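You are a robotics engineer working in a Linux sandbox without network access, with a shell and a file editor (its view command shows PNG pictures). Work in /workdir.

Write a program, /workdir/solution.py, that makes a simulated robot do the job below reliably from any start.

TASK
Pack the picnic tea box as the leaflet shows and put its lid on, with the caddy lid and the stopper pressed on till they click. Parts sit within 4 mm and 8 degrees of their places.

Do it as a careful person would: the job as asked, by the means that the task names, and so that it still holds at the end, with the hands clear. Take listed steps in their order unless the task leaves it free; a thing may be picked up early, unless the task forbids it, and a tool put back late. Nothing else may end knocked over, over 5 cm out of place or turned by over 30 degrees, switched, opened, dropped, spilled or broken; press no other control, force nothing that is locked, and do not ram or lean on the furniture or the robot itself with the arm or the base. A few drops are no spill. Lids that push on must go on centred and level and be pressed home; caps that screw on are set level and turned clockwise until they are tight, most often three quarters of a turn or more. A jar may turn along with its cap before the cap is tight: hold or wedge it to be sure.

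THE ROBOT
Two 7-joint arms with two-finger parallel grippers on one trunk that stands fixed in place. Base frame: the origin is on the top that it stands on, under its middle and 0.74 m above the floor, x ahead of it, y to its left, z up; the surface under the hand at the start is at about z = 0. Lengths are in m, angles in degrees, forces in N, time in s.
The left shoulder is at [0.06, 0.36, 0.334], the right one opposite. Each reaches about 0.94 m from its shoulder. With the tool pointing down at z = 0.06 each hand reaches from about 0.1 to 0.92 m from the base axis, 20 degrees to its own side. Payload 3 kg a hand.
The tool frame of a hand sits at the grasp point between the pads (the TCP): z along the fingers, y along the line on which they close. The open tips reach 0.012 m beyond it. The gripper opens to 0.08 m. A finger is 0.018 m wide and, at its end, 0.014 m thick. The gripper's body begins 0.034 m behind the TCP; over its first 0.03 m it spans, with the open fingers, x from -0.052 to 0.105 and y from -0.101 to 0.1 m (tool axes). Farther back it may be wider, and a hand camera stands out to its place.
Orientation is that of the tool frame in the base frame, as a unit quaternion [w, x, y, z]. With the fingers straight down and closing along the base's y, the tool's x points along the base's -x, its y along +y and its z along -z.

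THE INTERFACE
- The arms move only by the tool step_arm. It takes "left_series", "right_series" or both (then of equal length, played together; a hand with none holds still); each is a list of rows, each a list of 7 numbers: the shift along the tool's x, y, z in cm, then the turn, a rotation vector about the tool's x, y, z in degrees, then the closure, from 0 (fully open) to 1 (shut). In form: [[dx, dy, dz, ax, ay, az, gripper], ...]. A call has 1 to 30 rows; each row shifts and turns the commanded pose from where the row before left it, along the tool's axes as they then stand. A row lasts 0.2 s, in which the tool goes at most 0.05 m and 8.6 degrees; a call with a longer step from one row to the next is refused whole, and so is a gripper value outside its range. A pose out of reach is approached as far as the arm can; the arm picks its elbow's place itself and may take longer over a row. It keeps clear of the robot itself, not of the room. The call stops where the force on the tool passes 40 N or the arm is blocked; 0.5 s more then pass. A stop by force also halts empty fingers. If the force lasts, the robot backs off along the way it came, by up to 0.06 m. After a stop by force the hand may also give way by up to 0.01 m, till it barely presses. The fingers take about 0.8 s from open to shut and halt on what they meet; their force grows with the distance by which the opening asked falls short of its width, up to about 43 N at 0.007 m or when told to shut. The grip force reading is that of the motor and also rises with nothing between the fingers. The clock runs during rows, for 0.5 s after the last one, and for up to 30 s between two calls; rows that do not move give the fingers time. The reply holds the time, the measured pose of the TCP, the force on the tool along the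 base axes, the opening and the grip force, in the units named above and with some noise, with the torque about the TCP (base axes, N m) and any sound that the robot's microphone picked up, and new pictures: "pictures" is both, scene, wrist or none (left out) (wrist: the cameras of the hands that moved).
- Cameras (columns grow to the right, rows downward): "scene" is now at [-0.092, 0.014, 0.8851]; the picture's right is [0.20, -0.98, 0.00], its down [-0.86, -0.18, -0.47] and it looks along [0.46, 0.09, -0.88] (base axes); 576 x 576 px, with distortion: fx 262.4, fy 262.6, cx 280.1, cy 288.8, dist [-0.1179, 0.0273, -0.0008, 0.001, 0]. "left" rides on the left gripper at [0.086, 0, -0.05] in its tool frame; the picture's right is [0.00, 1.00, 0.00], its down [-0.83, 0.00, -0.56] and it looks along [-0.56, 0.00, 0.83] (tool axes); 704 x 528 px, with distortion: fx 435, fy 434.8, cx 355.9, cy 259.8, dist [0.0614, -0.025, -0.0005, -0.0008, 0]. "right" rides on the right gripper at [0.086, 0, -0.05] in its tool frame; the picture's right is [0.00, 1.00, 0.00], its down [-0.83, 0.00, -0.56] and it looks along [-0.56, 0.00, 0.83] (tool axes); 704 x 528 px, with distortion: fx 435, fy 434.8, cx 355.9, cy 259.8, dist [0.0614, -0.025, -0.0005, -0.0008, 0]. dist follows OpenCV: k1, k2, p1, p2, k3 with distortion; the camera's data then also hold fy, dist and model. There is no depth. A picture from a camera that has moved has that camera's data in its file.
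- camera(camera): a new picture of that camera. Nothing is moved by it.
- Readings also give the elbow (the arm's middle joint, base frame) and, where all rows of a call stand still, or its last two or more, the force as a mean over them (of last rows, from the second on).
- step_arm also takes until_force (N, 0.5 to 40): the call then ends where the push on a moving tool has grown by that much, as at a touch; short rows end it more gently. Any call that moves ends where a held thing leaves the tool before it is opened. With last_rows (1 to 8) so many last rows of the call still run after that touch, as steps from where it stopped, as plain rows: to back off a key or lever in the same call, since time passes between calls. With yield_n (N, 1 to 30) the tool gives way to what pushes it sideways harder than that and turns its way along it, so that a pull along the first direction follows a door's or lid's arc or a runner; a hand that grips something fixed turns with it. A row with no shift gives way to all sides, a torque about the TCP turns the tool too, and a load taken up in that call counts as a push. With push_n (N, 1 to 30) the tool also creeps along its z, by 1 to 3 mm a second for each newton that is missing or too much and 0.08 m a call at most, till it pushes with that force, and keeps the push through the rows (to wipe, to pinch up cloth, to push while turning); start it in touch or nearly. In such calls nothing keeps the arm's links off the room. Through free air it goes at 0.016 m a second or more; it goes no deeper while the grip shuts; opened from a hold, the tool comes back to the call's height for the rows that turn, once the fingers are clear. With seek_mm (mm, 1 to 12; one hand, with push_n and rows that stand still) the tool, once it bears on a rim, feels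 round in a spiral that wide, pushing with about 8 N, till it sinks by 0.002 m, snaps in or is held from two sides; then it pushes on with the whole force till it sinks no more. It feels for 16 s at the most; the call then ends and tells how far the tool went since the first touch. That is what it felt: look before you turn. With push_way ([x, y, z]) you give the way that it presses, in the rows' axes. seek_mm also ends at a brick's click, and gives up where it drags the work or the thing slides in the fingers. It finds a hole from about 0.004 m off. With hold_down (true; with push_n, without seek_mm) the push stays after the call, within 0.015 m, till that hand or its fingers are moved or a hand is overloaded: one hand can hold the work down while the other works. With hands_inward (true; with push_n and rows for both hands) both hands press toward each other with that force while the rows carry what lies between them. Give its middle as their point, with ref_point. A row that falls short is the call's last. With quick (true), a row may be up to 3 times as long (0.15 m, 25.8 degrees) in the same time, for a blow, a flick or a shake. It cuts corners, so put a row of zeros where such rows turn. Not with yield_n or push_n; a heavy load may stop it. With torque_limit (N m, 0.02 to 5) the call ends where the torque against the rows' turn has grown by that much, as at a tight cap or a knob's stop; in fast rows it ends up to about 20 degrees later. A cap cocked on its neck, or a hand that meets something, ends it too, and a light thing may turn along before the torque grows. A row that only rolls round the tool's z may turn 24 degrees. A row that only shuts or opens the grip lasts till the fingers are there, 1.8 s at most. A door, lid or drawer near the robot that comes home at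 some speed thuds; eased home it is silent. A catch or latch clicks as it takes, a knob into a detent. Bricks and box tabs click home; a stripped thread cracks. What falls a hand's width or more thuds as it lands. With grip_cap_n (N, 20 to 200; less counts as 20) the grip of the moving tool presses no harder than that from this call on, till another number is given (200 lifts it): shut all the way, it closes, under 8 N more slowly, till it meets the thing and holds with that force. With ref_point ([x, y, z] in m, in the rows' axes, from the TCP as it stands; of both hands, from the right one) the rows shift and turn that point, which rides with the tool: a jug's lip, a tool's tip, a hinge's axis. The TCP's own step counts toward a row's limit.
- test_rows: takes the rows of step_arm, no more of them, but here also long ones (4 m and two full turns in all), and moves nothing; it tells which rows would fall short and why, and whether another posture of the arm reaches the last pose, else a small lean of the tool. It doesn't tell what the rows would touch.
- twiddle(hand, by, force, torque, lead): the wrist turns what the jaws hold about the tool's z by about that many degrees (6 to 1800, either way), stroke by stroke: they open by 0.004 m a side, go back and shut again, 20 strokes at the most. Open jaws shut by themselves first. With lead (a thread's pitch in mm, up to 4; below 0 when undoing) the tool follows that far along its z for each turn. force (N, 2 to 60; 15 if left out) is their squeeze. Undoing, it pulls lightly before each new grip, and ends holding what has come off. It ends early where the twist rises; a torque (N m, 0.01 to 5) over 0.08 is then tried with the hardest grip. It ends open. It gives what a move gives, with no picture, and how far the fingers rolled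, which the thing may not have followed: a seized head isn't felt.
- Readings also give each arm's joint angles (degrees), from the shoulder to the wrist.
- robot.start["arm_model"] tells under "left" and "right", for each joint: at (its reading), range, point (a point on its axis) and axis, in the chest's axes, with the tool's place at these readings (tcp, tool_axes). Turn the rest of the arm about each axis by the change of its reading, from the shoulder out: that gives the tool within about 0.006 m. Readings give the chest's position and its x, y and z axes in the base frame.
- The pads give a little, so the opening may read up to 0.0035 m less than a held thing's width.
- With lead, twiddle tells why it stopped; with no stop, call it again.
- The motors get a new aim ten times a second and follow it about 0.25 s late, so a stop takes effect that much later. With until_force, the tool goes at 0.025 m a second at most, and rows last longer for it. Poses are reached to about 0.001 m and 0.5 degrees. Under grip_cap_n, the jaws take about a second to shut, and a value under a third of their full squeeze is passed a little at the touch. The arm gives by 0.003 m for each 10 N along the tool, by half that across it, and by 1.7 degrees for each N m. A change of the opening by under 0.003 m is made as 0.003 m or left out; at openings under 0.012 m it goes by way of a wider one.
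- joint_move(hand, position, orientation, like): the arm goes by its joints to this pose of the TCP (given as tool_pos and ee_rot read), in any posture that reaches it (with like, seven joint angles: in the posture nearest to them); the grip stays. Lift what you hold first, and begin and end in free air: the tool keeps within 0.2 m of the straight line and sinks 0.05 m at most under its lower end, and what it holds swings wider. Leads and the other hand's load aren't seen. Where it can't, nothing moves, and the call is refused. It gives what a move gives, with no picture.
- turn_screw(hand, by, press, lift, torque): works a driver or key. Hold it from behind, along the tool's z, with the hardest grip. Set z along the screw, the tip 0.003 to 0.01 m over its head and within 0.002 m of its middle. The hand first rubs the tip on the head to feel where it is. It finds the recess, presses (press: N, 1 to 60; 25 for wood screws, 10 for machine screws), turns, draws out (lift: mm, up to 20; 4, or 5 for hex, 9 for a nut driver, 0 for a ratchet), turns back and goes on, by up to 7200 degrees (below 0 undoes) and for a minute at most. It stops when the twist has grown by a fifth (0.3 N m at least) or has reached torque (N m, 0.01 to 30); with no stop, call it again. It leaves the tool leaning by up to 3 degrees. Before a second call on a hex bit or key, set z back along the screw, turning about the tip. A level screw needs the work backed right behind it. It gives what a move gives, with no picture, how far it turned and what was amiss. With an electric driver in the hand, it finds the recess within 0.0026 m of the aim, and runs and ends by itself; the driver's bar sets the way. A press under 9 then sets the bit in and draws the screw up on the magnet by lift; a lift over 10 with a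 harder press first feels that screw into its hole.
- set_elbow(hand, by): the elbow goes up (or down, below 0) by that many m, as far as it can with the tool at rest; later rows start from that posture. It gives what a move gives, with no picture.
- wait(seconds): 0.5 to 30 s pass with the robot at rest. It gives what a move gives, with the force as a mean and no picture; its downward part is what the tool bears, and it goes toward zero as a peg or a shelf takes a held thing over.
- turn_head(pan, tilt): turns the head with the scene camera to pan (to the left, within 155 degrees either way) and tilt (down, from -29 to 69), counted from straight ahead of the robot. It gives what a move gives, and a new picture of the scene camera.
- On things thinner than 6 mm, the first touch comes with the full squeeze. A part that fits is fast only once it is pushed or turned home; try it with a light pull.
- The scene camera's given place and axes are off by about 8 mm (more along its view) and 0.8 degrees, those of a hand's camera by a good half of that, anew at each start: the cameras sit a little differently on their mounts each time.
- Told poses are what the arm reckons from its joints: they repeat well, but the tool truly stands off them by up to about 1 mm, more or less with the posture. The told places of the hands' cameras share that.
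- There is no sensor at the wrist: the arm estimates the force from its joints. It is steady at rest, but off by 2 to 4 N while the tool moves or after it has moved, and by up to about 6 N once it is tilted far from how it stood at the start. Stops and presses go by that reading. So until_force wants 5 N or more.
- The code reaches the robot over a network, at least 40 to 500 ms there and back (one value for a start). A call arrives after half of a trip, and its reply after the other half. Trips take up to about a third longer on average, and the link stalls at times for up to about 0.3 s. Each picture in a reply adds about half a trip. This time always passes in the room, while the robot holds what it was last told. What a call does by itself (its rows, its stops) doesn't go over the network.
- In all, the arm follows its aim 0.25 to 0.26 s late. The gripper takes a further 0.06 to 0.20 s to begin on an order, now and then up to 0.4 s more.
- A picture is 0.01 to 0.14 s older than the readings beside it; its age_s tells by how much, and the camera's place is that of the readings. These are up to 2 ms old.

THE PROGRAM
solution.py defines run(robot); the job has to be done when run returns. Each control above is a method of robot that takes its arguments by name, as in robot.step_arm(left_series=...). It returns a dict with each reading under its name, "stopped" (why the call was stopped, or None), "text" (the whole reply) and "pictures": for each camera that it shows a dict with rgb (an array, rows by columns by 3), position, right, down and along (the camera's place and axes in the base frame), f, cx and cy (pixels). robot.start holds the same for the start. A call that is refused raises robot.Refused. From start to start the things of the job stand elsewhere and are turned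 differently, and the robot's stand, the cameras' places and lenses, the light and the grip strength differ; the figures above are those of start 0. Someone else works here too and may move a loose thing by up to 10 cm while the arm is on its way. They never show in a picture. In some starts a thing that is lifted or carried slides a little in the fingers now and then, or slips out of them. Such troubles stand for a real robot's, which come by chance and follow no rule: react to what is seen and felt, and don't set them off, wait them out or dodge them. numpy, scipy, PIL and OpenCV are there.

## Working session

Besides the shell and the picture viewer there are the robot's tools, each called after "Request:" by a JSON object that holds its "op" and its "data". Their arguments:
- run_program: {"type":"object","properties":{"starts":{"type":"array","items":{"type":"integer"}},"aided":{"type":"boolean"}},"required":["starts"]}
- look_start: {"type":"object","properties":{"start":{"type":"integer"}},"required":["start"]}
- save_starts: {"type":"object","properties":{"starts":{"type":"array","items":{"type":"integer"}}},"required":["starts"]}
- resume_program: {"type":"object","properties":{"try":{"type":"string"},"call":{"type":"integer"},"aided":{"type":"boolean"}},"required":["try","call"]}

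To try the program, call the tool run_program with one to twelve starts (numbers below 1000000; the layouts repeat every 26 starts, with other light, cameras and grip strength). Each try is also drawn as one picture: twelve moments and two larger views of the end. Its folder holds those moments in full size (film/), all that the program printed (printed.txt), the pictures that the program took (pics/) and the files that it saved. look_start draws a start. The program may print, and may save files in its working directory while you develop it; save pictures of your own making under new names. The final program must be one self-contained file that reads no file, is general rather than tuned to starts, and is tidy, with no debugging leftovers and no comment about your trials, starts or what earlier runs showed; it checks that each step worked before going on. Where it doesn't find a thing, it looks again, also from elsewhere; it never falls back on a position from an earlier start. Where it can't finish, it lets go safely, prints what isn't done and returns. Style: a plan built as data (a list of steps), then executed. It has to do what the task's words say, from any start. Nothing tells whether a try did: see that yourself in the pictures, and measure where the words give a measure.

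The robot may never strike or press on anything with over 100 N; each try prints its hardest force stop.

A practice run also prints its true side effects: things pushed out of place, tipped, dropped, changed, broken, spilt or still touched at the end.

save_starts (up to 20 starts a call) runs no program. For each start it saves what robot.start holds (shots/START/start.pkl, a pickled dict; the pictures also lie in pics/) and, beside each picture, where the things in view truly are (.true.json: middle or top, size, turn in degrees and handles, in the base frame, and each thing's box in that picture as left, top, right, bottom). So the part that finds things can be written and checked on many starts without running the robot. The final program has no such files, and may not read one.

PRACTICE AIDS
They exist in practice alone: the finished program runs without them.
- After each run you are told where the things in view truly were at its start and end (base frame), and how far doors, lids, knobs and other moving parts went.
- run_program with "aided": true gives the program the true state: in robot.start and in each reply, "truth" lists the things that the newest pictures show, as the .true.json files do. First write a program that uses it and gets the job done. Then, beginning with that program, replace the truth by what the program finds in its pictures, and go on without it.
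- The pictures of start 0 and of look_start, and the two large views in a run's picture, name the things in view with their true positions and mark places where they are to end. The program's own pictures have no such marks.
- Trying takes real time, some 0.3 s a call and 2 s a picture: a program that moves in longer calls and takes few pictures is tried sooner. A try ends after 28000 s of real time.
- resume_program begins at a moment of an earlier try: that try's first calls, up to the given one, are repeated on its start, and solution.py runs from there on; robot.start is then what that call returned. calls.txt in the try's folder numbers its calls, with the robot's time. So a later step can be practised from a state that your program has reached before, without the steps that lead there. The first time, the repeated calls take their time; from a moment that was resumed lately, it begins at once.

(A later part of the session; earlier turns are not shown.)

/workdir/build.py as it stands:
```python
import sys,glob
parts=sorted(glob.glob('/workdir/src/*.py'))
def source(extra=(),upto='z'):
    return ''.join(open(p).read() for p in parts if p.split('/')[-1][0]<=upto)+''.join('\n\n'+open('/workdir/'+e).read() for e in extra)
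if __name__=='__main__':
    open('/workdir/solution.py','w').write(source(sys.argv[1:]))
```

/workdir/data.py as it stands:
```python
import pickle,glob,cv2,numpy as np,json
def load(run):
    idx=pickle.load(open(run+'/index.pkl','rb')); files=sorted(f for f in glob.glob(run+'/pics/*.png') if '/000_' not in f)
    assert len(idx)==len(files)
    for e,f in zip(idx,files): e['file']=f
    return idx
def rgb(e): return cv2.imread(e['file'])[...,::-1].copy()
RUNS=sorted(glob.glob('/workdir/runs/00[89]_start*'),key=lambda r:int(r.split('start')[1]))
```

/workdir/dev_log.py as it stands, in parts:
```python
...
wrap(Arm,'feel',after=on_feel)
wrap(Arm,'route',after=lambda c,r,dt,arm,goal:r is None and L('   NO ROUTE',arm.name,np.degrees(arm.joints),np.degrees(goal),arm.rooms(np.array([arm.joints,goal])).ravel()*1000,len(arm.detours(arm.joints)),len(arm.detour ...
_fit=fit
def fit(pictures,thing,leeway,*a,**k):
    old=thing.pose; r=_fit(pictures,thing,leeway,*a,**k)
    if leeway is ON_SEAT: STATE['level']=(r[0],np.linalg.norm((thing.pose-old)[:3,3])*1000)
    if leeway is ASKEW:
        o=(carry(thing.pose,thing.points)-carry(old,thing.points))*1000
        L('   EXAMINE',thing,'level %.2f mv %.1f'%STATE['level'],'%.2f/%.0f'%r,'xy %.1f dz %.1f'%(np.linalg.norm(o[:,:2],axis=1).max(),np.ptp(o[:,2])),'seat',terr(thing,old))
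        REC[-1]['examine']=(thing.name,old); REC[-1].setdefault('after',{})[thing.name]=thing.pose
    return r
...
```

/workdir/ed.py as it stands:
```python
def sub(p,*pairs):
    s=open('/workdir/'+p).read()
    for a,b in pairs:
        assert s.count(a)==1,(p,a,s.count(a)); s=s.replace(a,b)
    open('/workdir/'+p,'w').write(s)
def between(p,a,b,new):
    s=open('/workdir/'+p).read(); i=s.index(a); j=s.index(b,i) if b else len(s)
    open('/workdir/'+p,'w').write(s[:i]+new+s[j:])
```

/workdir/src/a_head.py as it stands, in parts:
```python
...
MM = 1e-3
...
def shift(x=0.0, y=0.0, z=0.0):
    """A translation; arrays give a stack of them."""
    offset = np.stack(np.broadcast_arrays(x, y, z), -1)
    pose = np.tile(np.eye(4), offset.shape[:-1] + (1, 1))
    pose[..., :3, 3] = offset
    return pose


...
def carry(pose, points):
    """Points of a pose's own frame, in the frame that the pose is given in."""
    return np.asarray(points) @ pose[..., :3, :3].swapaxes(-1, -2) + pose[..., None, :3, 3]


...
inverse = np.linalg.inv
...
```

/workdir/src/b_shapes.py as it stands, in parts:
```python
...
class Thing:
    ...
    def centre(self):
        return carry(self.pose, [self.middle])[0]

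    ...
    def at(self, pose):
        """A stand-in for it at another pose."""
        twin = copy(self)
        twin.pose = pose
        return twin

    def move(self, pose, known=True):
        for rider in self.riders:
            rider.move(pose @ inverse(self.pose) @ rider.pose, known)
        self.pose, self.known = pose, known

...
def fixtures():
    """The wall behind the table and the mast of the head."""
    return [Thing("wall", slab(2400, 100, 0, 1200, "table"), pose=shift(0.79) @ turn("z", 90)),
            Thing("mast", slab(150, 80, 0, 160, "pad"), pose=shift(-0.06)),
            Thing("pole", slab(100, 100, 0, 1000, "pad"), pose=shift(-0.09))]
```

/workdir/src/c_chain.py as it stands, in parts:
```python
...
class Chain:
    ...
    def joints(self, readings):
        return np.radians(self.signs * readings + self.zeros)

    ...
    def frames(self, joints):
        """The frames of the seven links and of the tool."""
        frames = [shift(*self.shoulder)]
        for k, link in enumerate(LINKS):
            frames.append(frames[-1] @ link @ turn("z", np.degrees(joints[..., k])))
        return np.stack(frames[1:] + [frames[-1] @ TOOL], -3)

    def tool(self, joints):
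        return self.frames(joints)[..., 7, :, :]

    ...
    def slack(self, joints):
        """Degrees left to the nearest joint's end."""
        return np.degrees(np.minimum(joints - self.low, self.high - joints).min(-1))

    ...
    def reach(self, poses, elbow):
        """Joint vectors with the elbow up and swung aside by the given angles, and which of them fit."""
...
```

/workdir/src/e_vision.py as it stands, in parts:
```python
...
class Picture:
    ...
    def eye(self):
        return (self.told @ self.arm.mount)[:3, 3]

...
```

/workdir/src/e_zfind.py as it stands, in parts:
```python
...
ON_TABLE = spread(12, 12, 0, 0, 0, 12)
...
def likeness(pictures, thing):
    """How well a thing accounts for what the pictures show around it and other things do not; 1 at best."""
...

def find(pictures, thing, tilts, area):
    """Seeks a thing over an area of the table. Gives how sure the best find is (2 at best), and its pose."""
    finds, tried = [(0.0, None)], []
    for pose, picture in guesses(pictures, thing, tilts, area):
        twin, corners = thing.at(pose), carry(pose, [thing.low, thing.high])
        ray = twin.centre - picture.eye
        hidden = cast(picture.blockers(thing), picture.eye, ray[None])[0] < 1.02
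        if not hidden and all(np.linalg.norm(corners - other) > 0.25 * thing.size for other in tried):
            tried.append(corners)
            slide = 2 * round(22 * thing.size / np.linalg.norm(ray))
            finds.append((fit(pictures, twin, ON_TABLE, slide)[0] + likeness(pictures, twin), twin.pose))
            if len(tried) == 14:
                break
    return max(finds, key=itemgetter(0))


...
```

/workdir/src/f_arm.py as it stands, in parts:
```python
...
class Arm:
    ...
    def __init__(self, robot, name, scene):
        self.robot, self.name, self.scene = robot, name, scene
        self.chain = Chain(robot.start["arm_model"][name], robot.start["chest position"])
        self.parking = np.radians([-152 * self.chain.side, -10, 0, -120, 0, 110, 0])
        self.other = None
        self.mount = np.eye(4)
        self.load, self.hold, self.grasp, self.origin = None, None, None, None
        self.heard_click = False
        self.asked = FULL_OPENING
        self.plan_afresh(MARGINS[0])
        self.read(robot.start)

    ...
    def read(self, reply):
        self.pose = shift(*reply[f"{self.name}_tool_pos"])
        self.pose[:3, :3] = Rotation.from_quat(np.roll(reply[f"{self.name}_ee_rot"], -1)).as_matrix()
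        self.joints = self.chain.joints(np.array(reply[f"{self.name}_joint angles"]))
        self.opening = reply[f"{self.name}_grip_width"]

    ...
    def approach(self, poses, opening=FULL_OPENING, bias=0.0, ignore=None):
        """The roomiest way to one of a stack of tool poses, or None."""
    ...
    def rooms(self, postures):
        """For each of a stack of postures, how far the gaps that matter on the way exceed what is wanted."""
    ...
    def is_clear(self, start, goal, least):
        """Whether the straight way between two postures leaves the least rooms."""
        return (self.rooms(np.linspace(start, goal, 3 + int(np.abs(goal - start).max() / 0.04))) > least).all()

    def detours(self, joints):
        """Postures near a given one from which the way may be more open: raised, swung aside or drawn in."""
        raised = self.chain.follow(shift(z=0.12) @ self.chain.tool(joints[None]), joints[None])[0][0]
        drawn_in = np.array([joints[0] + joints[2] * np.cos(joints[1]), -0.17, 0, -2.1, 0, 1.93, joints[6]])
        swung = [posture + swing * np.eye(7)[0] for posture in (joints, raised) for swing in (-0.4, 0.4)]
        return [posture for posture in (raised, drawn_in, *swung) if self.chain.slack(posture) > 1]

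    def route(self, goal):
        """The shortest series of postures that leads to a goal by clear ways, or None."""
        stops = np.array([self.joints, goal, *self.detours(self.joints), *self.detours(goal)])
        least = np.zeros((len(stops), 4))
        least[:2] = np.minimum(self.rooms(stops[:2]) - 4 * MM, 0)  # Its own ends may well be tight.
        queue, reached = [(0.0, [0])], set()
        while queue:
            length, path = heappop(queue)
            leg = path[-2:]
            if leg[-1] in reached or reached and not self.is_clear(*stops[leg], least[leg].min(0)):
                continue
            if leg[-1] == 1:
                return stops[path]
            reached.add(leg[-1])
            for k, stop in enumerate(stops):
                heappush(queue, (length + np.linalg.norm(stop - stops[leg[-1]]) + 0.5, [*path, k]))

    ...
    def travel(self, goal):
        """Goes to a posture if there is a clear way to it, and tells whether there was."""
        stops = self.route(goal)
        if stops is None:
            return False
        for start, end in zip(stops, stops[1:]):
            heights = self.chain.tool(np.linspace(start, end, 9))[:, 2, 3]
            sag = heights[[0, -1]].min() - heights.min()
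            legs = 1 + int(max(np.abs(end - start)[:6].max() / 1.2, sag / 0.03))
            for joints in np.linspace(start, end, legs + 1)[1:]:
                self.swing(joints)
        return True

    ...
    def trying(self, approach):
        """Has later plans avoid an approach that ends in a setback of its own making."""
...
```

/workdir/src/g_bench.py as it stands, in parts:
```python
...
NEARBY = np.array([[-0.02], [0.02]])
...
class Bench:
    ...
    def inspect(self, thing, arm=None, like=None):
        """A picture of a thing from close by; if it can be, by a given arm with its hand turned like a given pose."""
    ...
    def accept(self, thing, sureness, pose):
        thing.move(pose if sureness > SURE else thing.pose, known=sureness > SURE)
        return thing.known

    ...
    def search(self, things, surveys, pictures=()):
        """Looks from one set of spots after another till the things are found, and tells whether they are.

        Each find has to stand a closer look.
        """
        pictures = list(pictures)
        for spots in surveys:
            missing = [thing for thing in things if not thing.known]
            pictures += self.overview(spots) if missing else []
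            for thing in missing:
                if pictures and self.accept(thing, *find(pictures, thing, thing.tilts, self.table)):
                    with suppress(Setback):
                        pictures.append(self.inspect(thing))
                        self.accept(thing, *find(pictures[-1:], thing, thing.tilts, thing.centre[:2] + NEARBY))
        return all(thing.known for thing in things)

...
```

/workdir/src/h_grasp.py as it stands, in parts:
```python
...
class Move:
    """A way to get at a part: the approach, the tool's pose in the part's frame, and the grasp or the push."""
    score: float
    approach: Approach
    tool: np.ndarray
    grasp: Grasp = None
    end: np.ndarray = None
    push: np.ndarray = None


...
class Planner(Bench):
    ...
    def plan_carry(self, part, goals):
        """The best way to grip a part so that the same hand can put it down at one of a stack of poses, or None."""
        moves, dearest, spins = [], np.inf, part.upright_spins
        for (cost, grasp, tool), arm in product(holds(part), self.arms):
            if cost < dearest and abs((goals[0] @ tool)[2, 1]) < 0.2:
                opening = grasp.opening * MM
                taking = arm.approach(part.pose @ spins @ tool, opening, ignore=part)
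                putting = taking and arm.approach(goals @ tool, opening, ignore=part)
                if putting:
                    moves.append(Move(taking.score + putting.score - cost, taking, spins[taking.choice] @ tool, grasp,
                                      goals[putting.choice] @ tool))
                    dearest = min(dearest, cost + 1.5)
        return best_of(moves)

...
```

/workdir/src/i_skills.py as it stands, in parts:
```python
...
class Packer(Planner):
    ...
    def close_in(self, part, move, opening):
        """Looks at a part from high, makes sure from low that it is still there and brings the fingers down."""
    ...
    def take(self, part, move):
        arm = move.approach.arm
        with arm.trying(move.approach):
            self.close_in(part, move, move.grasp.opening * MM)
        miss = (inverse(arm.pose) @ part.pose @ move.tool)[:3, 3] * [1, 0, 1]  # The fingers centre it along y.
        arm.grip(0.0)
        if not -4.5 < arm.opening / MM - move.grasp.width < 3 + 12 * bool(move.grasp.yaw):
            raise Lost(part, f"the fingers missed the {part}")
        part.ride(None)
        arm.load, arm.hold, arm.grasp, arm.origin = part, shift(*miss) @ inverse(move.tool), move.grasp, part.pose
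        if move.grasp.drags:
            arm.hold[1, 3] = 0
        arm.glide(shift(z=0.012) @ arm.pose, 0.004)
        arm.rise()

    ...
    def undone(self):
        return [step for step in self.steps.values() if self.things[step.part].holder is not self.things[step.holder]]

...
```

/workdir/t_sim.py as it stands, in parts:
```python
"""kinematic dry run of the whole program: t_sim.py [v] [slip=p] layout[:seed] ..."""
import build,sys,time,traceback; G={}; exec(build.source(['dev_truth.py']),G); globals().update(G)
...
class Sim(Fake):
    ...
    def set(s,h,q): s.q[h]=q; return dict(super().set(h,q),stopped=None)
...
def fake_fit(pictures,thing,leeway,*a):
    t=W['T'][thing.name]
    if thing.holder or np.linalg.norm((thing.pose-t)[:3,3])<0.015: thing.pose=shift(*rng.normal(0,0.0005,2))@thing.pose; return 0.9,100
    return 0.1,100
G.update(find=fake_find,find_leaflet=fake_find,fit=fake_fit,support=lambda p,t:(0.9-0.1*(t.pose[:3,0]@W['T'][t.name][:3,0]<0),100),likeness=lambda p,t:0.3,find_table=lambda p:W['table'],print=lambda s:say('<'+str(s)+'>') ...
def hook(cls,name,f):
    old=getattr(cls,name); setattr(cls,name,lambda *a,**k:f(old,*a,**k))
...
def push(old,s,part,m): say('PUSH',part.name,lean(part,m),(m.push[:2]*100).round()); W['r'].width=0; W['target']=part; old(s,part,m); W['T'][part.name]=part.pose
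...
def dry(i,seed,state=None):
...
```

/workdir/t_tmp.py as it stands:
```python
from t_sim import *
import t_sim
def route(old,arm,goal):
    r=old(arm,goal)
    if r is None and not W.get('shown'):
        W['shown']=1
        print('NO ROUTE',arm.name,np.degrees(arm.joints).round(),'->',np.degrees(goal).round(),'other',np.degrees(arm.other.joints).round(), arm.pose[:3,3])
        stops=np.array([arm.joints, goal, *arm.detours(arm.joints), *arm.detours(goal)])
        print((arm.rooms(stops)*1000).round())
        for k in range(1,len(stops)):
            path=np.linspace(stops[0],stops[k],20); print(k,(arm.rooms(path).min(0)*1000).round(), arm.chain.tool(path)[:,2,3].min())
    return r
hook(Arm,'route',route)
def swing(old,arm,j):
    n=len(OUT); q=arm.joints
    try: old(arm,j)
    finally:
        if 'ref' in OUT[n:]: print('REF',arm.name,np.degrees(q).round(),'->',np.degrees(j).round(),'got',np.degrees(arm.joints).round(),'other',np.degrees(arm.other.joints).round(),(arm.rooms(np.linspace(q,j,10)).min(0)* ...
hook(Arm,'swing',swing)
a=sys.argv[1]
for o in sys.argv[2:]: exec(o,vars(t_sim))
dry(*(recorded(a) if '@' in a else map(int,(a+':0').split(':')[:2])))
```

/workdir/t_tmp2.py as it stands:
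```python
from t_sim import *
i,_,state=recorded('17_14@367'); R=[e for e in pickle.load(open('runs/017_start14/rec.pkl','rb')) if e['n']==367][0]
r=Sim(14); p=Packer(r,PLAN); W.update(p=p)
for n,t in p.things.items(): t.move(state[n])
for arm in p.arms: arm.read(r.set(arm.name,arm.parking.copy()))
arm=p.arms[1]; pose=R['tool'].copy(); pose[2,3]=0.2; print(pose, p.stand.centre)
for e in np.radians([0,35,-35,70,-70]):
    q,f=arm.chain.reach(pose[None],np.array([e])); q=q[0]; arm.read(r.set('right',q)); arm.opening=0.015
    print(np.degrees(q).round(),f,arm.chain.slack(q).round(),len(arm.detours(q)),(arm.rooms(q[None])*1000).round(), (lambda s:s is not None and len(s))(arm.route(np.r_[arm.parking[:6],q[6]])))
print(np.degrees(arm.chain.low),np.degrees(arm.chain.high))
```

Request:
{"op": "resume_program", "data": {"try": "runs/017_start14", "call": 371, "aided": true}}

```text
start 14: the program ran to its end; ended at 836 s after 0 calls; force stops 0; side effects: cb stopper is still touched; picture: runs/018_start14/film.png
truly, at the start (base frame, m): picnic tea box middle [0.347, -0.191, 0.046], turned -9.0 degrees; picnic tea bowl middle [0.373, -0.413, 0.029], turned -176.0 degrees; red tea caddy middle [0.538, -0.374, 0.022], turned -101.0 degrees; brown whisk tube middle [0.189, -0.65, 0.029], turned 130.0 degrees; picnic whisk middle [0.424, -0.541, 0.037], turned -159.0 degrees; blue sweet flask middle [0.101, -0.504, 0.028], turned -131.0 degrees; inner tea tray middle [0.514, 0.137, 0.019], turned -66.0 degrees; tea scoop case middle [0.579, -0.563, 0.008], turned 108.0 degrees; tea box lid middle [0.236, 0.074, 0.017], turned -120.0 degrees; red caddy lid middle [0.187, -0.289, 0.009], turned -19.0 degrees; straw stopper middle [0.242, -0.524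, 0.009], turned 108.0 degrees; tea box leaflet middle [0.689, -0.25, 0.133], turned -90.0 degrees
truly, at the end (base frame, m): picnic tea box middle [0.351, -0.158, 0.046], turned -8.0 degrees; red tea caddy middle [0.313, -0.153, 0.044], turned -65.0 degrees; brown whisk tube middle [0.411, -0.135, 0.036], turned 62.0 degrees; picnic whisk middle [0.411, -0.136, 0.048], turned -63.0 degrees; inner tea tray middle [0.514, 0.137, 0.019], turned -66.0 degrees; tea scoop case middle [0.579, -0.563, 0.008], turned 108.0 degrees; tea box lid middle [0.236, 0.074, 0.017], turned -120.0 degrees; straw stopper middle [0.5, -0.381, 0.193], turned 88.0 degrees; tea box leaflet middle [0.689, -0.25, 0.133], turned -90.0 degrees
[109.4, 42.5, -99.4, 157.1, 97.0, 32.3, -69.5] [-146.3, -10.4, -5.2, 120.5, -1.2, 69.7, 0.5] [0.4902, -0.3811, 0.2002] [0.258, -0.001, 0.966, -0.002]
```

```bash
cd /workdir; export OMP_NUM_THREADS=1; cat >> t_tmp2.py <<'E'
print('----')
q=arm.chain.joints(np.array([109.4, 42.5, -99.4, 157.1, 97.0, 32.3, -69.5])); arm.read(r.set('right',q)); arm.opening=0.015; print(np.degrees(q),arm.pose[:3,3],arm.chain.frames(q)[3,:3,3])
for e in np.radians([0,35,-35,70,-70]):
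    goal=arm.chain.reach(pose[None],np.array([e]))[0][0]
    print(np.degrees(goal).round(),(lambda s:s is not None and len(s))(arm.route(goal)))
stops=np.array([q,goal,*arm.detours(q),*arm.detours(goal)])
for k in range(1,len(stops)):
    path=np.linspace(stops[0],stops[k],20); print(k,np.degrees(stops[k]).round(),(arm.rooms(stops[k][None])[0]*1000).round(),(arm.rooms(path).min(0)*1000).round())
print(arm.rooms(q[None])*1000)
E
python t_tmp2.py | sed -n '/----/,$p'
```

```text
----
[ 109.4   42.5  -99.4 -157.1   97.   147.7  -69.5] [ 0.49 -0.38  0.2 ] [ 0.07 -0.14  0.58]
[  10.   -8.    0. -161.   62.  186.  -53.] 4
[ -24.   -9.   35. -158.   78.  181.  -66.] 4
[  17.   -8.  -35. -160.  -67.  185.   49.] 4
[ -59.  -20.   70. -157.   89.  169.  -71.] 4
[  52.  -17.  -70. -157.  -85.  175.   63.] 2
1 [  52.  -17.  -70. -157.  -85.  175.   63.] [ 25.  -1. 409.  92.] [ 25.  -1. 246.  16.]
2 [ 124.   50. -125. -156.   68.  137.  -49.] [ 25. -28. 252. 212.] [ 25. -29. 245.  92.]
3 [  36.  -10.    0. -120.    0.  111.  -70.] [ 25.  25. 284. 287.] [-26.  20. 246. -13.]
4 [  86.   42.  -99. -157.   97.  148.  -70.] [ 25.  25. 276.  92.] [ 25.  19. 246.  92.]
5 [ 132.   42.  -99. -157.   97.  148.  -70.] [ 25. -13. 267.  92.] [ 25. -28. 246.  92.]
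6 [ 101.   50. -125. -156.   68.  137.  -49.] [ 25.  24. 253. 212.] [ 25.  13. 245.  92.]
7 [ 147.   50. -125. -156.   68.  137.  -49.] [ 25.  14. 295. 212.] [ 25. -28. 245.  92.]
8 [  44.  -46.  -52. -157.  -60.  144.   38.] [ 25.  25. 402. 212.] [ 25.  20. 246.  -8.]
9 [ -15.  -10.    0. -120.    0.  111.   63.] [ 25.  25. 384. 287.] [ 25.  20. 246. -13.]
10 [  29.  -17.  -70. -157.  -85.  175.   63.] [ 25.  -1. 388.  92.] [ 25.  -1. 246.  16.]
11 [  75.  -17.  -70. -157.  -85.  175.   63.] [ 25.  -1. 424.  92.] [ 24.  -1. 246.  16.]
12 [  22.  -46.  -52. -157.  -60.  144.   38.] [ 25.  25. 384. 212.] [ 25.  20. 246.  -8.]
13 [  67.  -46.  -52. -157.  -60.  144.   38.] [ 25.  25. 422. 212.] [-11.  20. 246.  -8.]
[[ 25.    20.35 245.55  92.01]]
```

```bash
cd /workdir; export OMP_NUM_THREADS=1; cat > e1.py <<'E'
from ed import *
between('src/f_arm.py','    def route(self','    def swing','''    def scatter(self, goal, count):
        """Roomy postures strewn around the straight way to a goal."""
        postures = np.linspace(self.joints, goal, 8 * count) + self.dice.normal(0, 0.45, (8 * count, 7))
        postures = postures[(self.chain.slack(postures) > 5) & (self.chain.tool(postures)[:, 2, 2] < -0.3)]
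        return self.dice.permutation(postures[(self.rooms(postures) > 0).all(1)])[:count]

    def route(self, goal, extras=()):
        """The shortest series of postures that leads to a goal by clear ways, or None."""
        stops = np.array([self.joints, goal, *self.detours(self.joints), *self.detours(goal), *extras])
        lengths = np.linalg.norm(stops[:, None] - stops, axis=2) + 0.5 * (1 - np.eye(len(stops)))
        least = np.zeros((len(stops), 4))
        least[:2] = np.minimum(self.rooms(stops[:2]) - 4 * MM, 0)  # Its own ends may well be tight.
        queue, reached = [(0.0, [0])], set()
        while queue:
            _, path = heappop(queue)
            leg = path[-2:]
            if leg[-1] in reached or reached and not self.is_clear(*stops[leg], least[leg].min(0)):
                continue
            if leg[-1] == 1:
                return stops[path]
            reached.add(leg[-1])
            for k in range(len(stops)):
                heappush(queue, (lengths[path, [*path[1:], k]].sum() + lengths[k, 1], [*path, k]))

''')
sub('src/f_arm.py',
('''        stops = self.route(goal)
        if stops is None:
''','''        stops = self.route(goal)
        if stops is None and (stops := self.route(goal, self.scatter(goal, 30))) is None:
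'''),
("        self.other = None\n","        self.other, self.dice = None, np.random.default_rng(0)\n"))
sub('src/e_zfind.py',
('''def find(pictures, thing, tilts, area):
''','''def weigh(pictures, twin, slide=12):
    """Fits a guess to the pictures. Gives how sure it is (2 at best), and its pose."""
    return fit(pictures, twin, ON_TABLE, slide)[0] + likeness(pictures, twin), twin.pose


def find(pictures, thing, tilts, area):
'''),
('Gives how sure the best find is (2 at best), and its pose.','Gives how sure the best find is, and its pose.'),
('''            slide = 2 * round(22 * thing.size / np.linalg.norm(ray))
            finds.append((fit(pictures, twin, ON_TABLE, slide)[0] + likeness(pictures, twin), twin.pose))
''','''            finds.append(weigh(pictures, twin, 2 * round(22 * thing.size / np.linalg.norm(ray))))
'''))
sub('src/g_bench.py',
('''                        pictures.append(self.inspect(thing))
                        self.accept(thing, *find(pictures[-1:], thing, thing.tilts, thing.centre[:2] + NEARBY))
''','''                        close = [self.inspect(thing)]
                        anew = find(close, thing, thing.tilts, thing.centre[:2] + NEARBY)
                        self.accept(thing, *max(weigh(close, thing.at(thing.pose)), anew, key=itemgetter(0)))
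                        pictures += close
'''))
sub('src/h_grasp.py',
('''    """A way to get at a part: the approach, the tool's pose in the part's frame, and the grasp or the push."""
    score: float
    approach: Approach
    tool: np.ndarray
    grasp: Grasp = None
''','''    """A way to get at a part: the approach, the tool's pose in the part's frame, and the grasp or the push."""
    score: float
    approach: Approach
    tool: np.ndarray
    grasp: Grasp = None
    spin: np.ndarray = None     # which of its equal sides the part counts as facing
'''),
('''                    moves.append(Move(taking.score + putting.score - cost, taking, spins[taking.choice] @ tool, grasp,
                                      goals[putting.choice] @ tool))
''','''                    moves.append(Move(taking.score + putting.score - cost, taking, tool, grasp, spins[taking.choice],
                                      goals[putting.choice] @ tool))
'''),
("    end: np.ndarray = None\n","    end: np.ndarray = None      # the tool's pose where it lets go\n"))
sub('src/i_skills.py',
('''        arm = move.approach.arm
        with arm.trying(move.approach):
            self.close_in(part, move, move.grasp.opening * MM)
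''','''        arm, part.pose = move.approach.arm, part.pose @ move.spin
        with arm.trying(move.approach):
            self.close_in(part, move, move.grasp.opening * MM)
'''))
sub('t_sim.py',("np.linalg.norm((thing.pose-t)[:3,3])<0.015","np.linalg.norm((thing.pose-t)[:3,3])<0.015"))
sub('dev_log.py',("lambda c,r,dt,arm,goal:r is None","lambda c,r,dt,arm,goal,*a:r is None"))
sub('t_tmp.py',("def route(old,arm,goal):\n    r=old(arm,goal)","def route(old,arm,goal,*a):\n    r=old(arm,goal,*a)"))
E
python e1.py; cat >> t_tmp2.py <<'E'
print('====')
arm.load=p.things['stopper']; arm.hold=inverse(R['tool'])@shift(z=0.031)@arm.load.pose
for e in np.radians([0,35,-35,70,-70]):
    goal=arm.chain.reach(pose[None],np.array([e]))[0][0]
    t=time.time(); a=arm.route(goal); t1=time.time(); x=arm.scatter(goal,30); b=arm.route(goal,x); print(a is not None and len(a),len(x),b is not None and len(b),'%.1f %.1f'%(t1-t,time.time()-t1))
E
python t_tmp2.py | sed -n '/====/,$p'; ./simall "MOVES=3 SLIP=0.12" 14:1 11:1 | cut -c1-900
```

```text
====
False 30 3 1.2 0.3
False 30 3 1.1 0.5
False 30 3 0.9 0.2
False 30 3 1.4 0.5
3 30 3 0.2 0.2
11:1 FAIL |bol l2 |cay l10 |cad r0 |tue l0 |whk r30 |flk r0 |str r24 r10 |try r0 |sce <unreach scoop case> ref <unreach scoop case> ref l10 ref BLOCK foot <left hand fell short> l10 ref BLOCK foot <left hand fell short> l10 ref BLOCK foot <left hand fell short> l10 ref BLOCK foot <left hand fell short> l10 ref BLOCK foot <left hand fell short> l10 ref BLOCK foot <left hand fell short> l10 ref BLOCK foot <left hand fell short> l10 ref BLOCK foot <left hand fell short> l10 ref BLOCK foot <left hand fell short> l10 ref BLOCK foot <left hand fell short> l10 ref BLOCK foot <left hand fell short> l10 ref BLOCK foot <left hand fell short> l10 ref BLOCK foot <left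 hand fell short> ref [135 moves, 77s]
14:1 ok |bol l2 |cay l10 |cad <unreach caddy lid> PUSH box l0 [1. 3.] <unreach caddy lid> l10 ref |tue r0 |whk r0 |flk r52 down l10 |str r30 down r24 r0 |try r0 |sce r0 |lid r0 [132 moves, 71s]
```

```bash
cd /workdir; for f in runs/01[357]_start*/log.txt; do grep -n -B1 "slipped out" $f | grep -v "^--" | awk -v f=${f:5:12} '/SETBACK/{print f, prev, $0} {prev=$0}' | sed -e 's/  */ /g' -e "s/!!! SETBACK Lost('the//" -e "s/slipped out.*//" -e 's/F \[[^]]*\]//' -e 's/the held.*tool//' | cut -c1-170; done; grep -c "is not where it was" runs/01[357]_start*/log.txt | grep -v ":0" | wc -l
```

```text
013_start10/ 106-90 214s step r 3 p [ 486.8 -367.7 200.4]  w 0.0 g 30 107: caddy 
013_start10/ 338-282 606s step r 3 p [379.8 371.3 55.2]  w 0.0 g 33 STOP stopped in row 3 (right hand): ; the commanded pose is now the measured one 339: caddy 
013_start10/ 671-549 1104s step r 8 p [510.9 276. 188.6]  w 0.0 g 32 STOP stopped in row 8 (right hand): ; the commanded pose is now the measured one 672: tray 
013_start13/ 513-407 819s step r 8 p [ 363.8 -597.9 154.6]  w 0.0 g 22 STOP stopped in row 6 (right hand): ; the commanded pose is now the measured one 514: stopper 
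013_start6/l 266-213 463s step r 29 {'until_force': 8} p [ 371.4 -294. 170.9]  w 0.0 g 21 STOP stopped in row 6 (right hand): ; the commanded pose is now the measured one
015_start1/l 108-91 277s step r 8 p [ 290.7 -610.9 114.9]  w 0.0 g 0 STOP stopped in row 4 (right hand): ; the commanded pose is now the measured one 109: caddy 
015_start1/l 165-140 397s join l 0 p [379. 400.5 200.3]  w 0.0 g 22 STOP stopped (left hand): ; the commanded pose is now the measured one 166: caddy 
015_start2/l 304-251 514s join r 0 p [ 551.9 -248.1 198.9]  w 0.0 g 19 STOP stopped (right hand): ; the commanded pose is now the measured one 305: stopper 
017_start1/l 106-91 281s join r 0 p [ 458.7 -362.9 206.4]  w 0.0 g 21 STOP stopped (right hand): ; the commanded pose is now the measured one 107: caddy 
017_start2/l 311-255 565s join r 0 p [ 517.1 -119.1 200.3]  w 0.0 g 19 STOP stopped (right hand): ; the commanded pose is now the measured one 312: stopper 
017_start26/ 266-219 482s step r 7 p [ 319.9 -139.1 132.3]  w 0.0 g 31 STOP stopped in row 4 (right hand): ; the commanded pose is now the measured one 267: flask 
14
```

```bash
cd /workdir; export OMP_NUM_THREADS=1; cat > t_map.py <<'E'
from t_sim import *
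import t_sim
def plot(p,size=640):
    im=np.full((400,size,3),255,np.uint8)
    def uv(P): return np.stack([(0.75-P[...,1])*400,(0.85-P[...,0])*400],-1)
    for t in [*p.things.values(),*fixtures(),*(a.chain.foot for a in p.arms)]:
        if t.pose is None: continue
        h=cv2.convexHull(uv(carry(t.pose,t.points)).astype(np.int32)); cv2.polylines(im,[h],True,(0,0,255) if t.name in [s.part for s in p.undone()[:1]] else (0,0,0),1,cv2.LINE_AA)
    return im
if __name__=='__main__':
    ims=[]; t_sim.MOVES=3; t_sim.SLIP=0.12
    class Stop(BaseException): pass
    def note(old,s,sb):
        if 'get at' in str(sb): ims.append(plot(s)); raise Stop
        old(s,sb)
    hook(Packer,'note',note)
    for a in sys.argv[1:]:
        try: dry(*map(int,a.split(':')))
        except Stop: pass
    cv2.imwrite('tmp/a.png',np.hstack(ims))
E
python t_map.py 11:1 20:1
```

```text
(no output)
```

View /workdir/tmp/a.png

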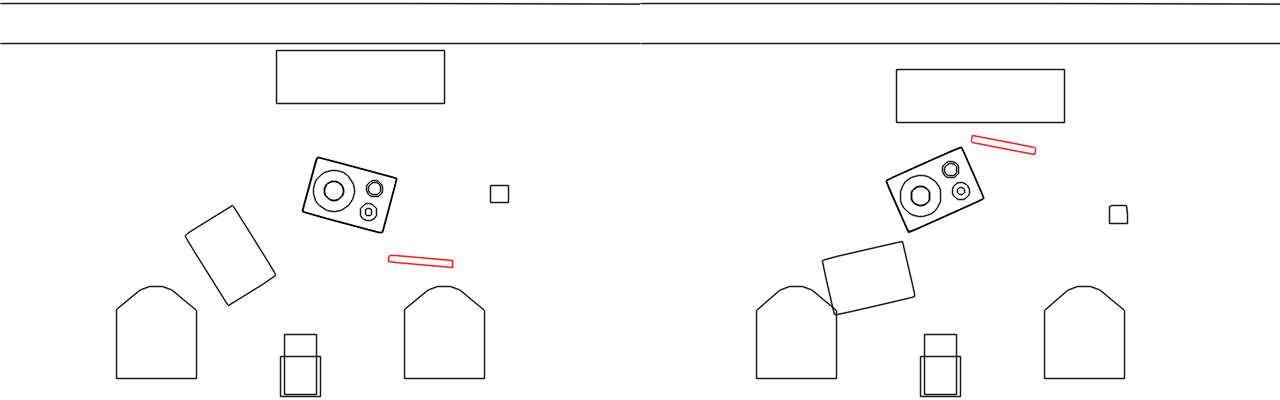

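```bash
cd /workdir; export OMP_NUM_THREADS=1; python - <<'E'
from ed import *
sub('t_sim.py',("G.update(find=fake_find,","G.update(find=fake_find,weigh=lambda p,t:(0.5,t.pose),"))
E
./simall "" 23 3; python build.py dev_truth.py dev_log.py; cp src/*.py bak/v16/
```

```text
 3:0 ok |bol l2 |cay r0 |cad r45 down l0 |tue l10 |whk l0 |flk l0 |str l0 down r24 r10 |try r0 |sce r30 |lid l45 [107 moves, 54s]
23:0 ok |bol l2 |cay r0 |cad r24 |tue l0 |whk r0 |flk <unreach flask> r60 down r0 |str r24 r0 |try r0 |sce r0 |lid r0 [96 moves, 47s]
```

Request:
{"op": "run_program", "data": {"starts": [29,30,31,32,33,35,36,38,39,42,40,49], "aided": true}}

```text
start 29: the program ran to its end; ended at 936 s after 450 calls; force stops 0; side effects: none; picture: runs/019_start29/film.png
truly, at the start (base frame, m): picnic tea box middle [0.228, -0.072, 0.046], turned 171.0 degrees; picnic tea bowl middle [0.42, -0.262, 0.029], turned -66.0 degrees; red tea caddy middle [0.48, -0.547, 0.022], turned 57.0 degrees; brown whisk tube middle [0.23, -0.282, 0.029], turned 52.0 degrees; picnic whisk middle [0.497, -0.05, 0.037], turned 173.0 degrees; blue sweet flask middle [0.232, -0.187, 0.028], turned 82.0 degrees; inner tea tray middle [0.531, 0.17, 0.019], turned 173.0 degrees; tea scoop case middle [0.256, -0.44, 0.008], turned 179.0 degrees; tea box lid middle [0.182, 0.207, 0.017], turned -170.0 degrees; straw stopper middle [0.504, -0.145, 0.009], turned -46.0 degrees; tea box leaflet middle [0.659, -0.161, 0.133], turned -90.0 degrees
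truly, at the end (base frame, m): picnic tea box middle [0.229, -0.068, 0.046], turned 170.0 degrees; picnic tea bowl middle [0.268, -0.075, 0.036], turned 61.0 degrees; red tea caddy middle [0.267, -0.074, 0.044], turned 154.0 degrees; brown whisk tube middle [0.167, -0.088, 0.036], turned 43.0 degrees; picnic whisk middle [0.167, -0.087, 0.048], turned 179.0 degrees; blue sweet flask middle [0.176, -0.029, 0.035], turned -47.0 degrees; inner tea tray middle [0.229, -0.068, 0.105], turned 171.0 degrees; tea box lid middle [0.229, -0.068, 0.135], turned 171.0 degrees; red caddy lid middle [0.267, -0.074, 0.066], turned 44.0 degrees
the caddy slipped out of the fingers
the caddy is not where it was
the caddy slipped out of the fingers

start 30: the program ran to its end; ended at 744 s after 355 calls; force stops 0; side effects: none; picture: runs/019_start30/film.png
truly, at the start (base frame, m): picnic tea box middle [0.447, 0.101, 0.046], turned 65.0 degrees; picnic tea bowl middle [0.221, -0.055, 0.029], turned -19.0 degrees; red tea caddy middle [0.275, 0.118, 0.022], turned 117.0 degrees; brown whisk tube middle [0.092, -0.138, 0.029], turned -15.0 degrees; picnic whisk middle [0.269, -0.361, 0.037], turned 154.0 degrees; blue sweet flask middle [0.202, -0.249, 0.028], turned 174.0 degrees; inner tea tray middle [0.555, 0.438, 0.019], turned 81.0 degrees; tea scoop case middle [0.449, -0.166, 0.008], turned 93.0 degrees; tea box lid middle [0.256, 0.367, 0.017], turned -170.0 degrees; red caddy lid middle [0.309, -0.202, 0.009], turned 17.0 degrees; straw stopper middle [0.324, -0.058, 0.009], turned 4.0 degrees; tea box leaflet middle [0.689, 0.05, 0.133], turned -90.0 degrees
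truly, at the end (base frame, m): picnic tea box middle [0.447, 0.1, 0.046], turned 65.0 degrees; inner tea tray middle [0.447, 0.1, 0.105], turned -116.0 degrees; tea box lid middle [0.447, 0.099, 0.135], turned 65.0 degrees

start 31: the program ran to its end; ended at 982 s after 446 calls; force stops 0; side effects: none; picture: runs/019_start31/film.png
truly, at the start (base frame, m): picnic tea box middle [0.327, -0.163, 0.046], turned -1.0 degrees; picnic tea bowl middle [0.266, -0.325, 0.029], turned 67.0 degrees; red tea caddy middle [0.48, -0.365, 0.022], turned -16.0 degrees; brown whisk tube middle [0.505, -0.201, 0.029], turned 152.0 degrees; blue sweet flask middle [0.396, -0.381, 0.028], turned -61.0 degrees; inner tea tray middle [0.486, 0.05, 0.019], turned -104.0 degrees; tea scoop case middle [0.482, -0.496, 0.008], turned 100.0 degrees; tea box lid middle [0.208, 0.084, 0.017], turned 75.0 degrees; red caddy lid middle [0.279, -0.637, 0.009], turned -127.0 degrees; straw stopper middle [0.39, -0.664, 0.009], turned -159.0 degrees; tea box leaflet middle [0.669, -0.301, 0.133], turned -90.0 degrees
truly, at the end (base frame, m): picnic tea box middle [0.328, -0.163, 0.046], turned -1.0 degrees; inner tea tray middle [0.328, -0.163, 0.105], turned 179.0 degrees; tea scoop case middle [0.327, -0.163, 0.103], turned 178.0 degrees; tea box lid middle [0.328, -0.163, 0.135], turned -2.0 degrees
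the bowl slipped out of the fingers
the flask is not where it was

start 32: the program ran to its end; ended at 876 s after 434 calls; force stops 0; side effects: none; picture: runs/019_start32/film.png
truly, at the start (base frame, m): picnic tea box middle [0.426, 0.109, 0.046], turned -74.0 degrees; picnic tea bowl middle [0.311, -0.096, 0.029], turned 11.0 degrees; red tea caddy middle [0.334, -0.387, 0.022], turned -88.0 degrees; brown whisk tube middle [0.417, -0.209, 0.029], turned -110.0 degrees; picnic whisk middle [0.327, -0.215, 0.037], turned 110.0 degrees; blue sweet flask middle [0.271, 0.022, 0.028], turned 40.0 degrees; inner tea tray middle [0.446, 0.381, 0.019], turned -109.0 degrees; tea scoop case middle [0.482, -0.077, 0.008], turned -177.0 degrees; tea box lid middle [0.237, 0.319, 0.017], turned -86.0 degrees; red caddy lid middle [0.166, -0.094, 0.009], turned 38.0 degrees; straw stopper middle [0.457, -0.295, 0.009], turned 8.0 degrees; tea box leaflet middle [0.689, 0.05, 0.133], turned -90.0 degrees
truly, at the end (base frame, m): picnic tea box middle [0.426, 0.108, 0.046], turned -74.0 degrees; inner tea tray middle [0.427, 0.108, 0.105], turned -73.0 degrees; tea scoop case middle [0.427, 0.106, 0.103], turned 107.0 degrees; tea box lid middle [0.427, 0.107, 0.135], turned -73.0 degrees
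the stopper slipped out of the fingers
the stopper slipped out of the fingers
the lid is not where it was

start 33: the program ran to its end; ended at 868 s after 429 calls; force stops 0; side effects: none; picture: runs/019_start33/film.png
truly, at the start (base frame, m): picnic tea box middle [0.381, -0.231, 0.046], turned 14.0 degrees; picnic tea bowl middle [0.293, -0.428, 0.029], turned 1.0 degrees; red tea caddy middle [0.542, -0.517, 0.022], turned -112.0 degrees; brown whisk tube middle [0.168, -0.221, 0.029], turned -148.0 degrees; picnic whisk middle [0.492, -0.426, 0.037], turned -84.0 degrees; blue sweet flask middle [0.428, -0.473, 0.028], turned 56.0 degrees; inner tea tray middle [0.384, 0.141, 0.019], turned 95.0 degrees; tea box lid middle [0.186, 0.029, 0.017], turned 70.0 degrees; tea box leaflet middle [0.669, -0.236, 0.133], turned -92.0 degrees
truly, at the end (base frame, m): picnic tea box middle [0.382, -0.232, 0.046], turned 14.0 degrees; inner tea tray middle [0.383, -0.233, 0.105], turned 14.0 degrees; tea scoop case middle [0.382, -0.233, 0.103], turned 14.0 degrees; tea box lid middle [0.384, -0.233, 0.135], turned 14.0 degrees
the tube slipped out of the fingers

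start 35: the program ran to its end; ended at 688 s after 348 calls; force stops 0; side effects: none; picture: runs/019_start35/film.png
truly, at the start (base frame, m): picnic tea box middle [0.375, -0.066, 0.046], turned 175.0 degrees; picnic tea bowl middle [0.276, -0.239, 0.029], turned 16.0 degrees; red tea caddy middle [0.462, -0.195, 0.022], turned -67.0 degrees; brown whisk tube middle [0.532, -0.09, 0.029], turned 173.0 degrees; picnic whisk middle [0.288, -0.466, 0.037], turned -3.0 degrees; blue sweet flask middle [0.432, -0.454, 0.028], turned 6.0 degrees; inner tea tray middle [0.514, 0.217, 0.019], turned 50.0 degrees; tea scoop case middle [0.536, -0.367, 0.008], turned 106.0 degrees; tea box lid middle [0.186, 0.179, 0.017], turned 159.0 degrees; red caddy lid middle [0.312, -0.355, 0.009], turned -73.0 degrees; straw stopper middle [0.407, -0.547, 0.009], turned -33.0 degrees; tea box leaflet middle [0.689, -0.15, 0.133], turned -90.0 degrees
truly, at the end (base frame, m): picnic tea box middle [0.375, -0.064, 0.046], turned 174.0 degrees; picnic tea bowl middle [0.416, -0.069, 0.036], turned -112.0 degrees; red tea caddy middle [0.417, -0.068, 0.044], turned -58.0 degrees; brown whisk tube middle [0.315, -0.09, 0.036], turned 138.0 degrees; picnic whisk middle [0.316, -0.09, 0.048], turned 67.0 degrees; blue sweet flask middle [0.321, -0.029, 0.035], turned 43.0 degrees; inner tea tray middle [0.374, -0.064, 0.105], turned -5.0 degrees; tea scoop case middle [0.374, -0.064, 0.103], turned 175.0 degrees; tea box lid middle [0.375, -0.064, 0.135], turned 175.0 degrees; red caddy lid middle [0.417, -0.068, 0.066], turned -79.0 degrees
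the flask is not where it was

start 36: the program ran to its end; ended at 838 s after 390 calls; force stops 0; side effects: none; picture: runs/019_start36/film.png
truly, at the start (base frame, m): picnic tea box middle [0.42, -0.119, 0.046], turned 3.0 degrees; picnic tea bowl middle [0.343, -0.284, 0.029], turned -122.0 degrees; red tea caddy middle [0.486, -0.368, 0.022], turned 88.0 degrees; brown whisk tube middle [0.261, -0.158, 0.029], turned 144.0 degrees; picnic whisk middle [0.319, -0.429, 0.037], turned 109.0 degrees; blue sweet flask middle [0.187, -0.188, 0.028], turned -127.0 degrees; inner tea tray middle [0.56, 0.23, 0.019], turned -133.0 degrees; tea scoop case middle [0.413, -0.624, 0.008], turned -166.0 degrees; tea box lid middle [0.22, 0.101, 0.017], turned -133.0 degrees; red caddy lid middle [0.194, -0.322, 0.009], turned 160.0 degrees; straw stopper middle [0.494, -0.515, 0.009], turned 2.0 degrees; tea box leaflet middle [0.641, -0.194, 0.133], turned -90.0 degrees
truly, at the end (base frame, m): picnic tea box middle [0.422, -0.12, 0.046], turned 3.0 degrees; picnic tea bowl middle [0.38, -0.124, 0.036], turned -102.0 degrees; red tea caddy middle [0.38, -0.124, 0.044], turned 151.0 degrees; brown whisk tube middle [0.478, -0.087, 0.036], turned -78.0 degrees; picnic whisk middle [0.478, -0.087, 0.048], turned 98.0 degrees; blue sweet flask middle [0.482, -0.146, 0.035], turned -123.0 degrees; inner tea tray middle [0.422, -0.12, 0.105], turned -177.0 degrees; tea scoop case middle [0.422, -0.12, 0.103], turned -176.0 degrees; tea box lid middle [0.421, -0.12, 0.135], turned -176.0 degrees; red caddy lid middle [0.38, -0.124, 0.066], turned 149.0 degrees; straw stopper middle [0.482, -0.146, 0.067], turned -40.0 degrees
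the scoop case slipped out of the fingers

start 38: the program ran to its end; ended at 824 s after 362 calls; force stops 0; side effects: none; picture: runs/019_start38/film.png
truly, at the start (base frame, m): picnic tea box middle [0.437, 0.128, 0.046], turned 179.0 degrees; picnic tea bowl middle [0.223, -0.079, 0.029], turned 121.0 degrees; red tea caddy middle [0.427, -0.153, 0.022], turned -138.0 degrees; brown whisk tube middle [0.546, -0.016, 0.029], turned 178.0 degrees; picnic whisk middle [0.347, -0.203, 0.037], turned -4.0 degrees; blue sweet flask middle [0.3, -0.329, 0.028], turned -104.0 degrees; inner tea tray middle [0.413, 0.332, 0.019], turned -170.0 degrees; tea scoop case middle [0.396, -0.006, 0.008], turned 160.0 degrees; tea box lid middle [0.155, 0.145, 0.017], turned -73.0 degrees; red caddy lid middle [0.376, -0.282, 0.009], turned 12.0 degrees; straw stopper middle [0.426, -0.428, 0.009], turned -38.0 degrees; tea box leaflet middle [0.689, -0.05, 0.133], turned -90.0 degrees
truly, at the end (base frame, m): picnic tea box middle [0.435, 0.131, 0.046], turned 178.0 degrees; inner tea tray middle [0.436, 0.131, 0.105], turned 178.0 degrees; tea scoop case middle [0.435, 0.131, 0.103], turned 178.0 degrees; tea box lid middle [0.436, 0.131, 0.135], turned 178.0 degrees

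start 39: the program ran to its end; ended at 1230 s after 574 calls; force stops 0; side effects: none; picture: runs/019_start39/film.png
truly, at the start (base frame, m): picnic tea box middle [0.425, -0.178, 0.046], turned 91.0 degrees; picnic tea bowl middle [0.108, -0.197, 0.029], turned -91.0 degrees; red tea caddy middle [0.445, -0.427, 0.022], turned 2.0 degrees; brown whisk tube middle [0.23, -0.236, 0.029], turned -63.0 degrees; picnic whisk middle [0.285, -0.317, 0.037], turned -111.0 degrees; inner tea tray middle [0.457, 0.185, 0.019], turned 38.0 degrees; tea scoop case middle [0.446, -0.48, 0.008], turned 0.0 degrees; tea box lid middle [0.176, 0.062, 0.017], turned 78.0 degrees; red caddy lid middle [0.38, -0.716, 0.009], turned 79.0 degrees; straw stopper middle [0.515, -0.368, 0.009], turned 42.0 degrees; tea box leaflet middle [0.662, -0.243, 0.133], turned -89.0 degrees
truly, at the end (base frame, m): picnic tea box middle [0.427, -0.179, 0.046], turned 90.0 degrees; picnic tea bowl middle [0.427, -0.217, 0.036], turned -167.0 degrees; red tea caddy middle [0.426, -0.217, 0.044], turned -105.0 degrees; brown whisk tube middle [0.396, -0.122, 0.036], turned 16.0 degrees; picnic whisk middle [0.397, -0.122, 0.048], turned -96.0 degrees; inner tea tray middle [0.427, -0.179, 0.105], turned 90.0 degrees; tea scoop case middle [0.427, -0.179, 0.103], turned 91.0 degrees; tea box lid middle [0.427, -0.178, 0.135], turned 90.0 degrees; red caddy lid middle [0.426, -0.217, 0.066], turned 64.0 degrees
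the caddy slipped out of the fingers
the caddy slipped out of the fingers
the tube is not where it was
no hand can get at the tube
the stopper is not where it was

start 42: the program ran to its end; ended at 779 s after 362 calls; force stops 0; side effects: none; picture: runs/019_start42/film.png
truly, at the start (base frame, m): picnic tea box middle [0.19, 0.153, 0.046], turned -155.0 degrees; picnic tea bowl middle [0.308, -0.104, 0.029], turned 106.0 degrees; red tea caddy middle [0.192, -0.19, 0.022], turned 94.0 degrees; brown whisk tube middle [0.566, -0.309, 0.029], turned -98.0 degrees; picnic whisk middle [0.193, -0.254, 0.037], turned 140.0 degrees; blue sweet flask middle [0.355, -0.222, 0.028], turned -22.0 degrees; inner tea tray middle [0.448, 0.137, 0.019], turned -78.0 degrees; tea scoop case middle [0.441, -0.114, 0.008], turned -74.0 degrees; tea box lid middle [0.342, 0.473, 0.017], turned 3.0 degrees; red caddy lid middle [0.146, -0.067, 0.009], turned 66.0 degrees; straw stopper middle [0.467, -0.246, 0.009], turned -66.0 degrees; tea box leaflet middle [0.689, 0.05, 0.133], turned -90.0 degrees
truly, at the end (base frame, m): picnic tea box middle [0.19, 0.153, 0.046], turned -155.0 degrees; inner tea tray middle [0.191, 0.153, 0.105], turned -156.0 degrees; tea box lid middle [0.191, 0.153, 0.135], turned 25.0 degrees
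no hand can get at the place of the flask

start 40: the program ran to its end; ended at 1246 s after 489 calls; force stops 0; side effects: none; picture: runs/019_start40/film.png
truly, at the start (base frame, m): picnic tea box middle [0.347, -0.191, 0.046], turned -9.0 degrees; picnic tea bowl middle [0.373, -0.413, 0.029], turned -176.0 degrees; red tea caddy middle [0.538, -0.374, 0.022], turned -101.0 degrees; brown whisk tube middle [0.189, -0.65, 0.029], turned 130.0 degrees; picnic whisk middle [0.424, -0.541, 0.037], turned -159.0 degrees; blue sweet flask middle [0.101, -0.504, 0.028], turned -131.0 degrees; inner tea tray middle [0.514, 0.137, 0.019], turned -66.0 degrees; tea scoop case middle [0.579, -0.563, 0.008], turned 108.0 degrees; tea box lid middle [0.236, 0.074, 0.017], turned -120.0 degrees; red caddy lid middle [0.187, -0.289, 0.009], turned -19.0 degrees; straw stopper middle [0.242, -0.524, 0.009], turned 108.0 degrees; tea box leaflet middle [0.689, -0.25, 0.133], turned -90.0 degrees
truly, at the end (base frame, m): picnic tea box middle [0.35, -0.159, 0.046], turned -7.0 degrees; inner tea tray middle [0.35, -0.16, 0.105], turned 173.0 degrees; tea box lid middle [0.35, -0.161, 0.135], turned 173.0 degrees
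no hand can get at the caddy lid
no hand can get at the caddy lid
the left hand fell short
the tube is not where it was

start 49: the program ran to its end; ended at 873 s after 397 calls; force stops 0; side effects: none; picture: runs/019_start49/film.png
truly, at the start (base frame, m): picnic tea box middle [0.436, -0.175, 0.046], turned 103.0 degrees; picnic tea bowl middle [0.346, -0.382, 0.029], turned -79.0 degrees; red tea caddy middle [0.388, -0.493, 0.022], turned 60.0 degrees; brown whisk tube middle [0.38, -0.003, 0.029], turned 80.0 degrees; picnic whisk middle [0.314, -0.611, 0.037], turned 50.0 degrees; inner tea tray middle [0.446, 0.189, 0.019], turned -14.0 degrees; tea scoop case middle [0.457, -0.416, 0.008], turned 100.0 degrees; tea box lid middle [0.191, 0.01, 0.017], turned -22.0 degrees; red caddy lid middle [0.232, -0.494, 0.009], turned -99.0 degrees; straw stopper middle [0.318, -0.697, 0.009], turned -159.0 degrees; tea box leaflet middle [0.658, -0.357, 0.133], turned -93.0 degrees
truly, at the end (base frame, m): picnic tea box middle [0.439, -0.176, 0.046], turned 103.0 degrees; picnic tea bowl middle [0.448, -0.213, 0.036], turned -81.0 degrees; red tea caddy middle [0.447, -0.213, 0.044], turned -168.0 degrees; brown whisk tube middle [0.396, -0.127, 0.036], turned 65.0 degrees; picnic whisk middle [0.396, -0.127, 0.048], turned 153.0 degrees; inner tea tray middle [0.439, -0.175, 0.105], turned 103.0 degrees; tea scoop case middle [0.439, -0.176, 0.103], turned 103.0 degrees; tea box lid middle [0.439, -0.176, 0.135], turned -77.0 degrees
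no hand can get at the flask
the flask slipped out of the fingers
```

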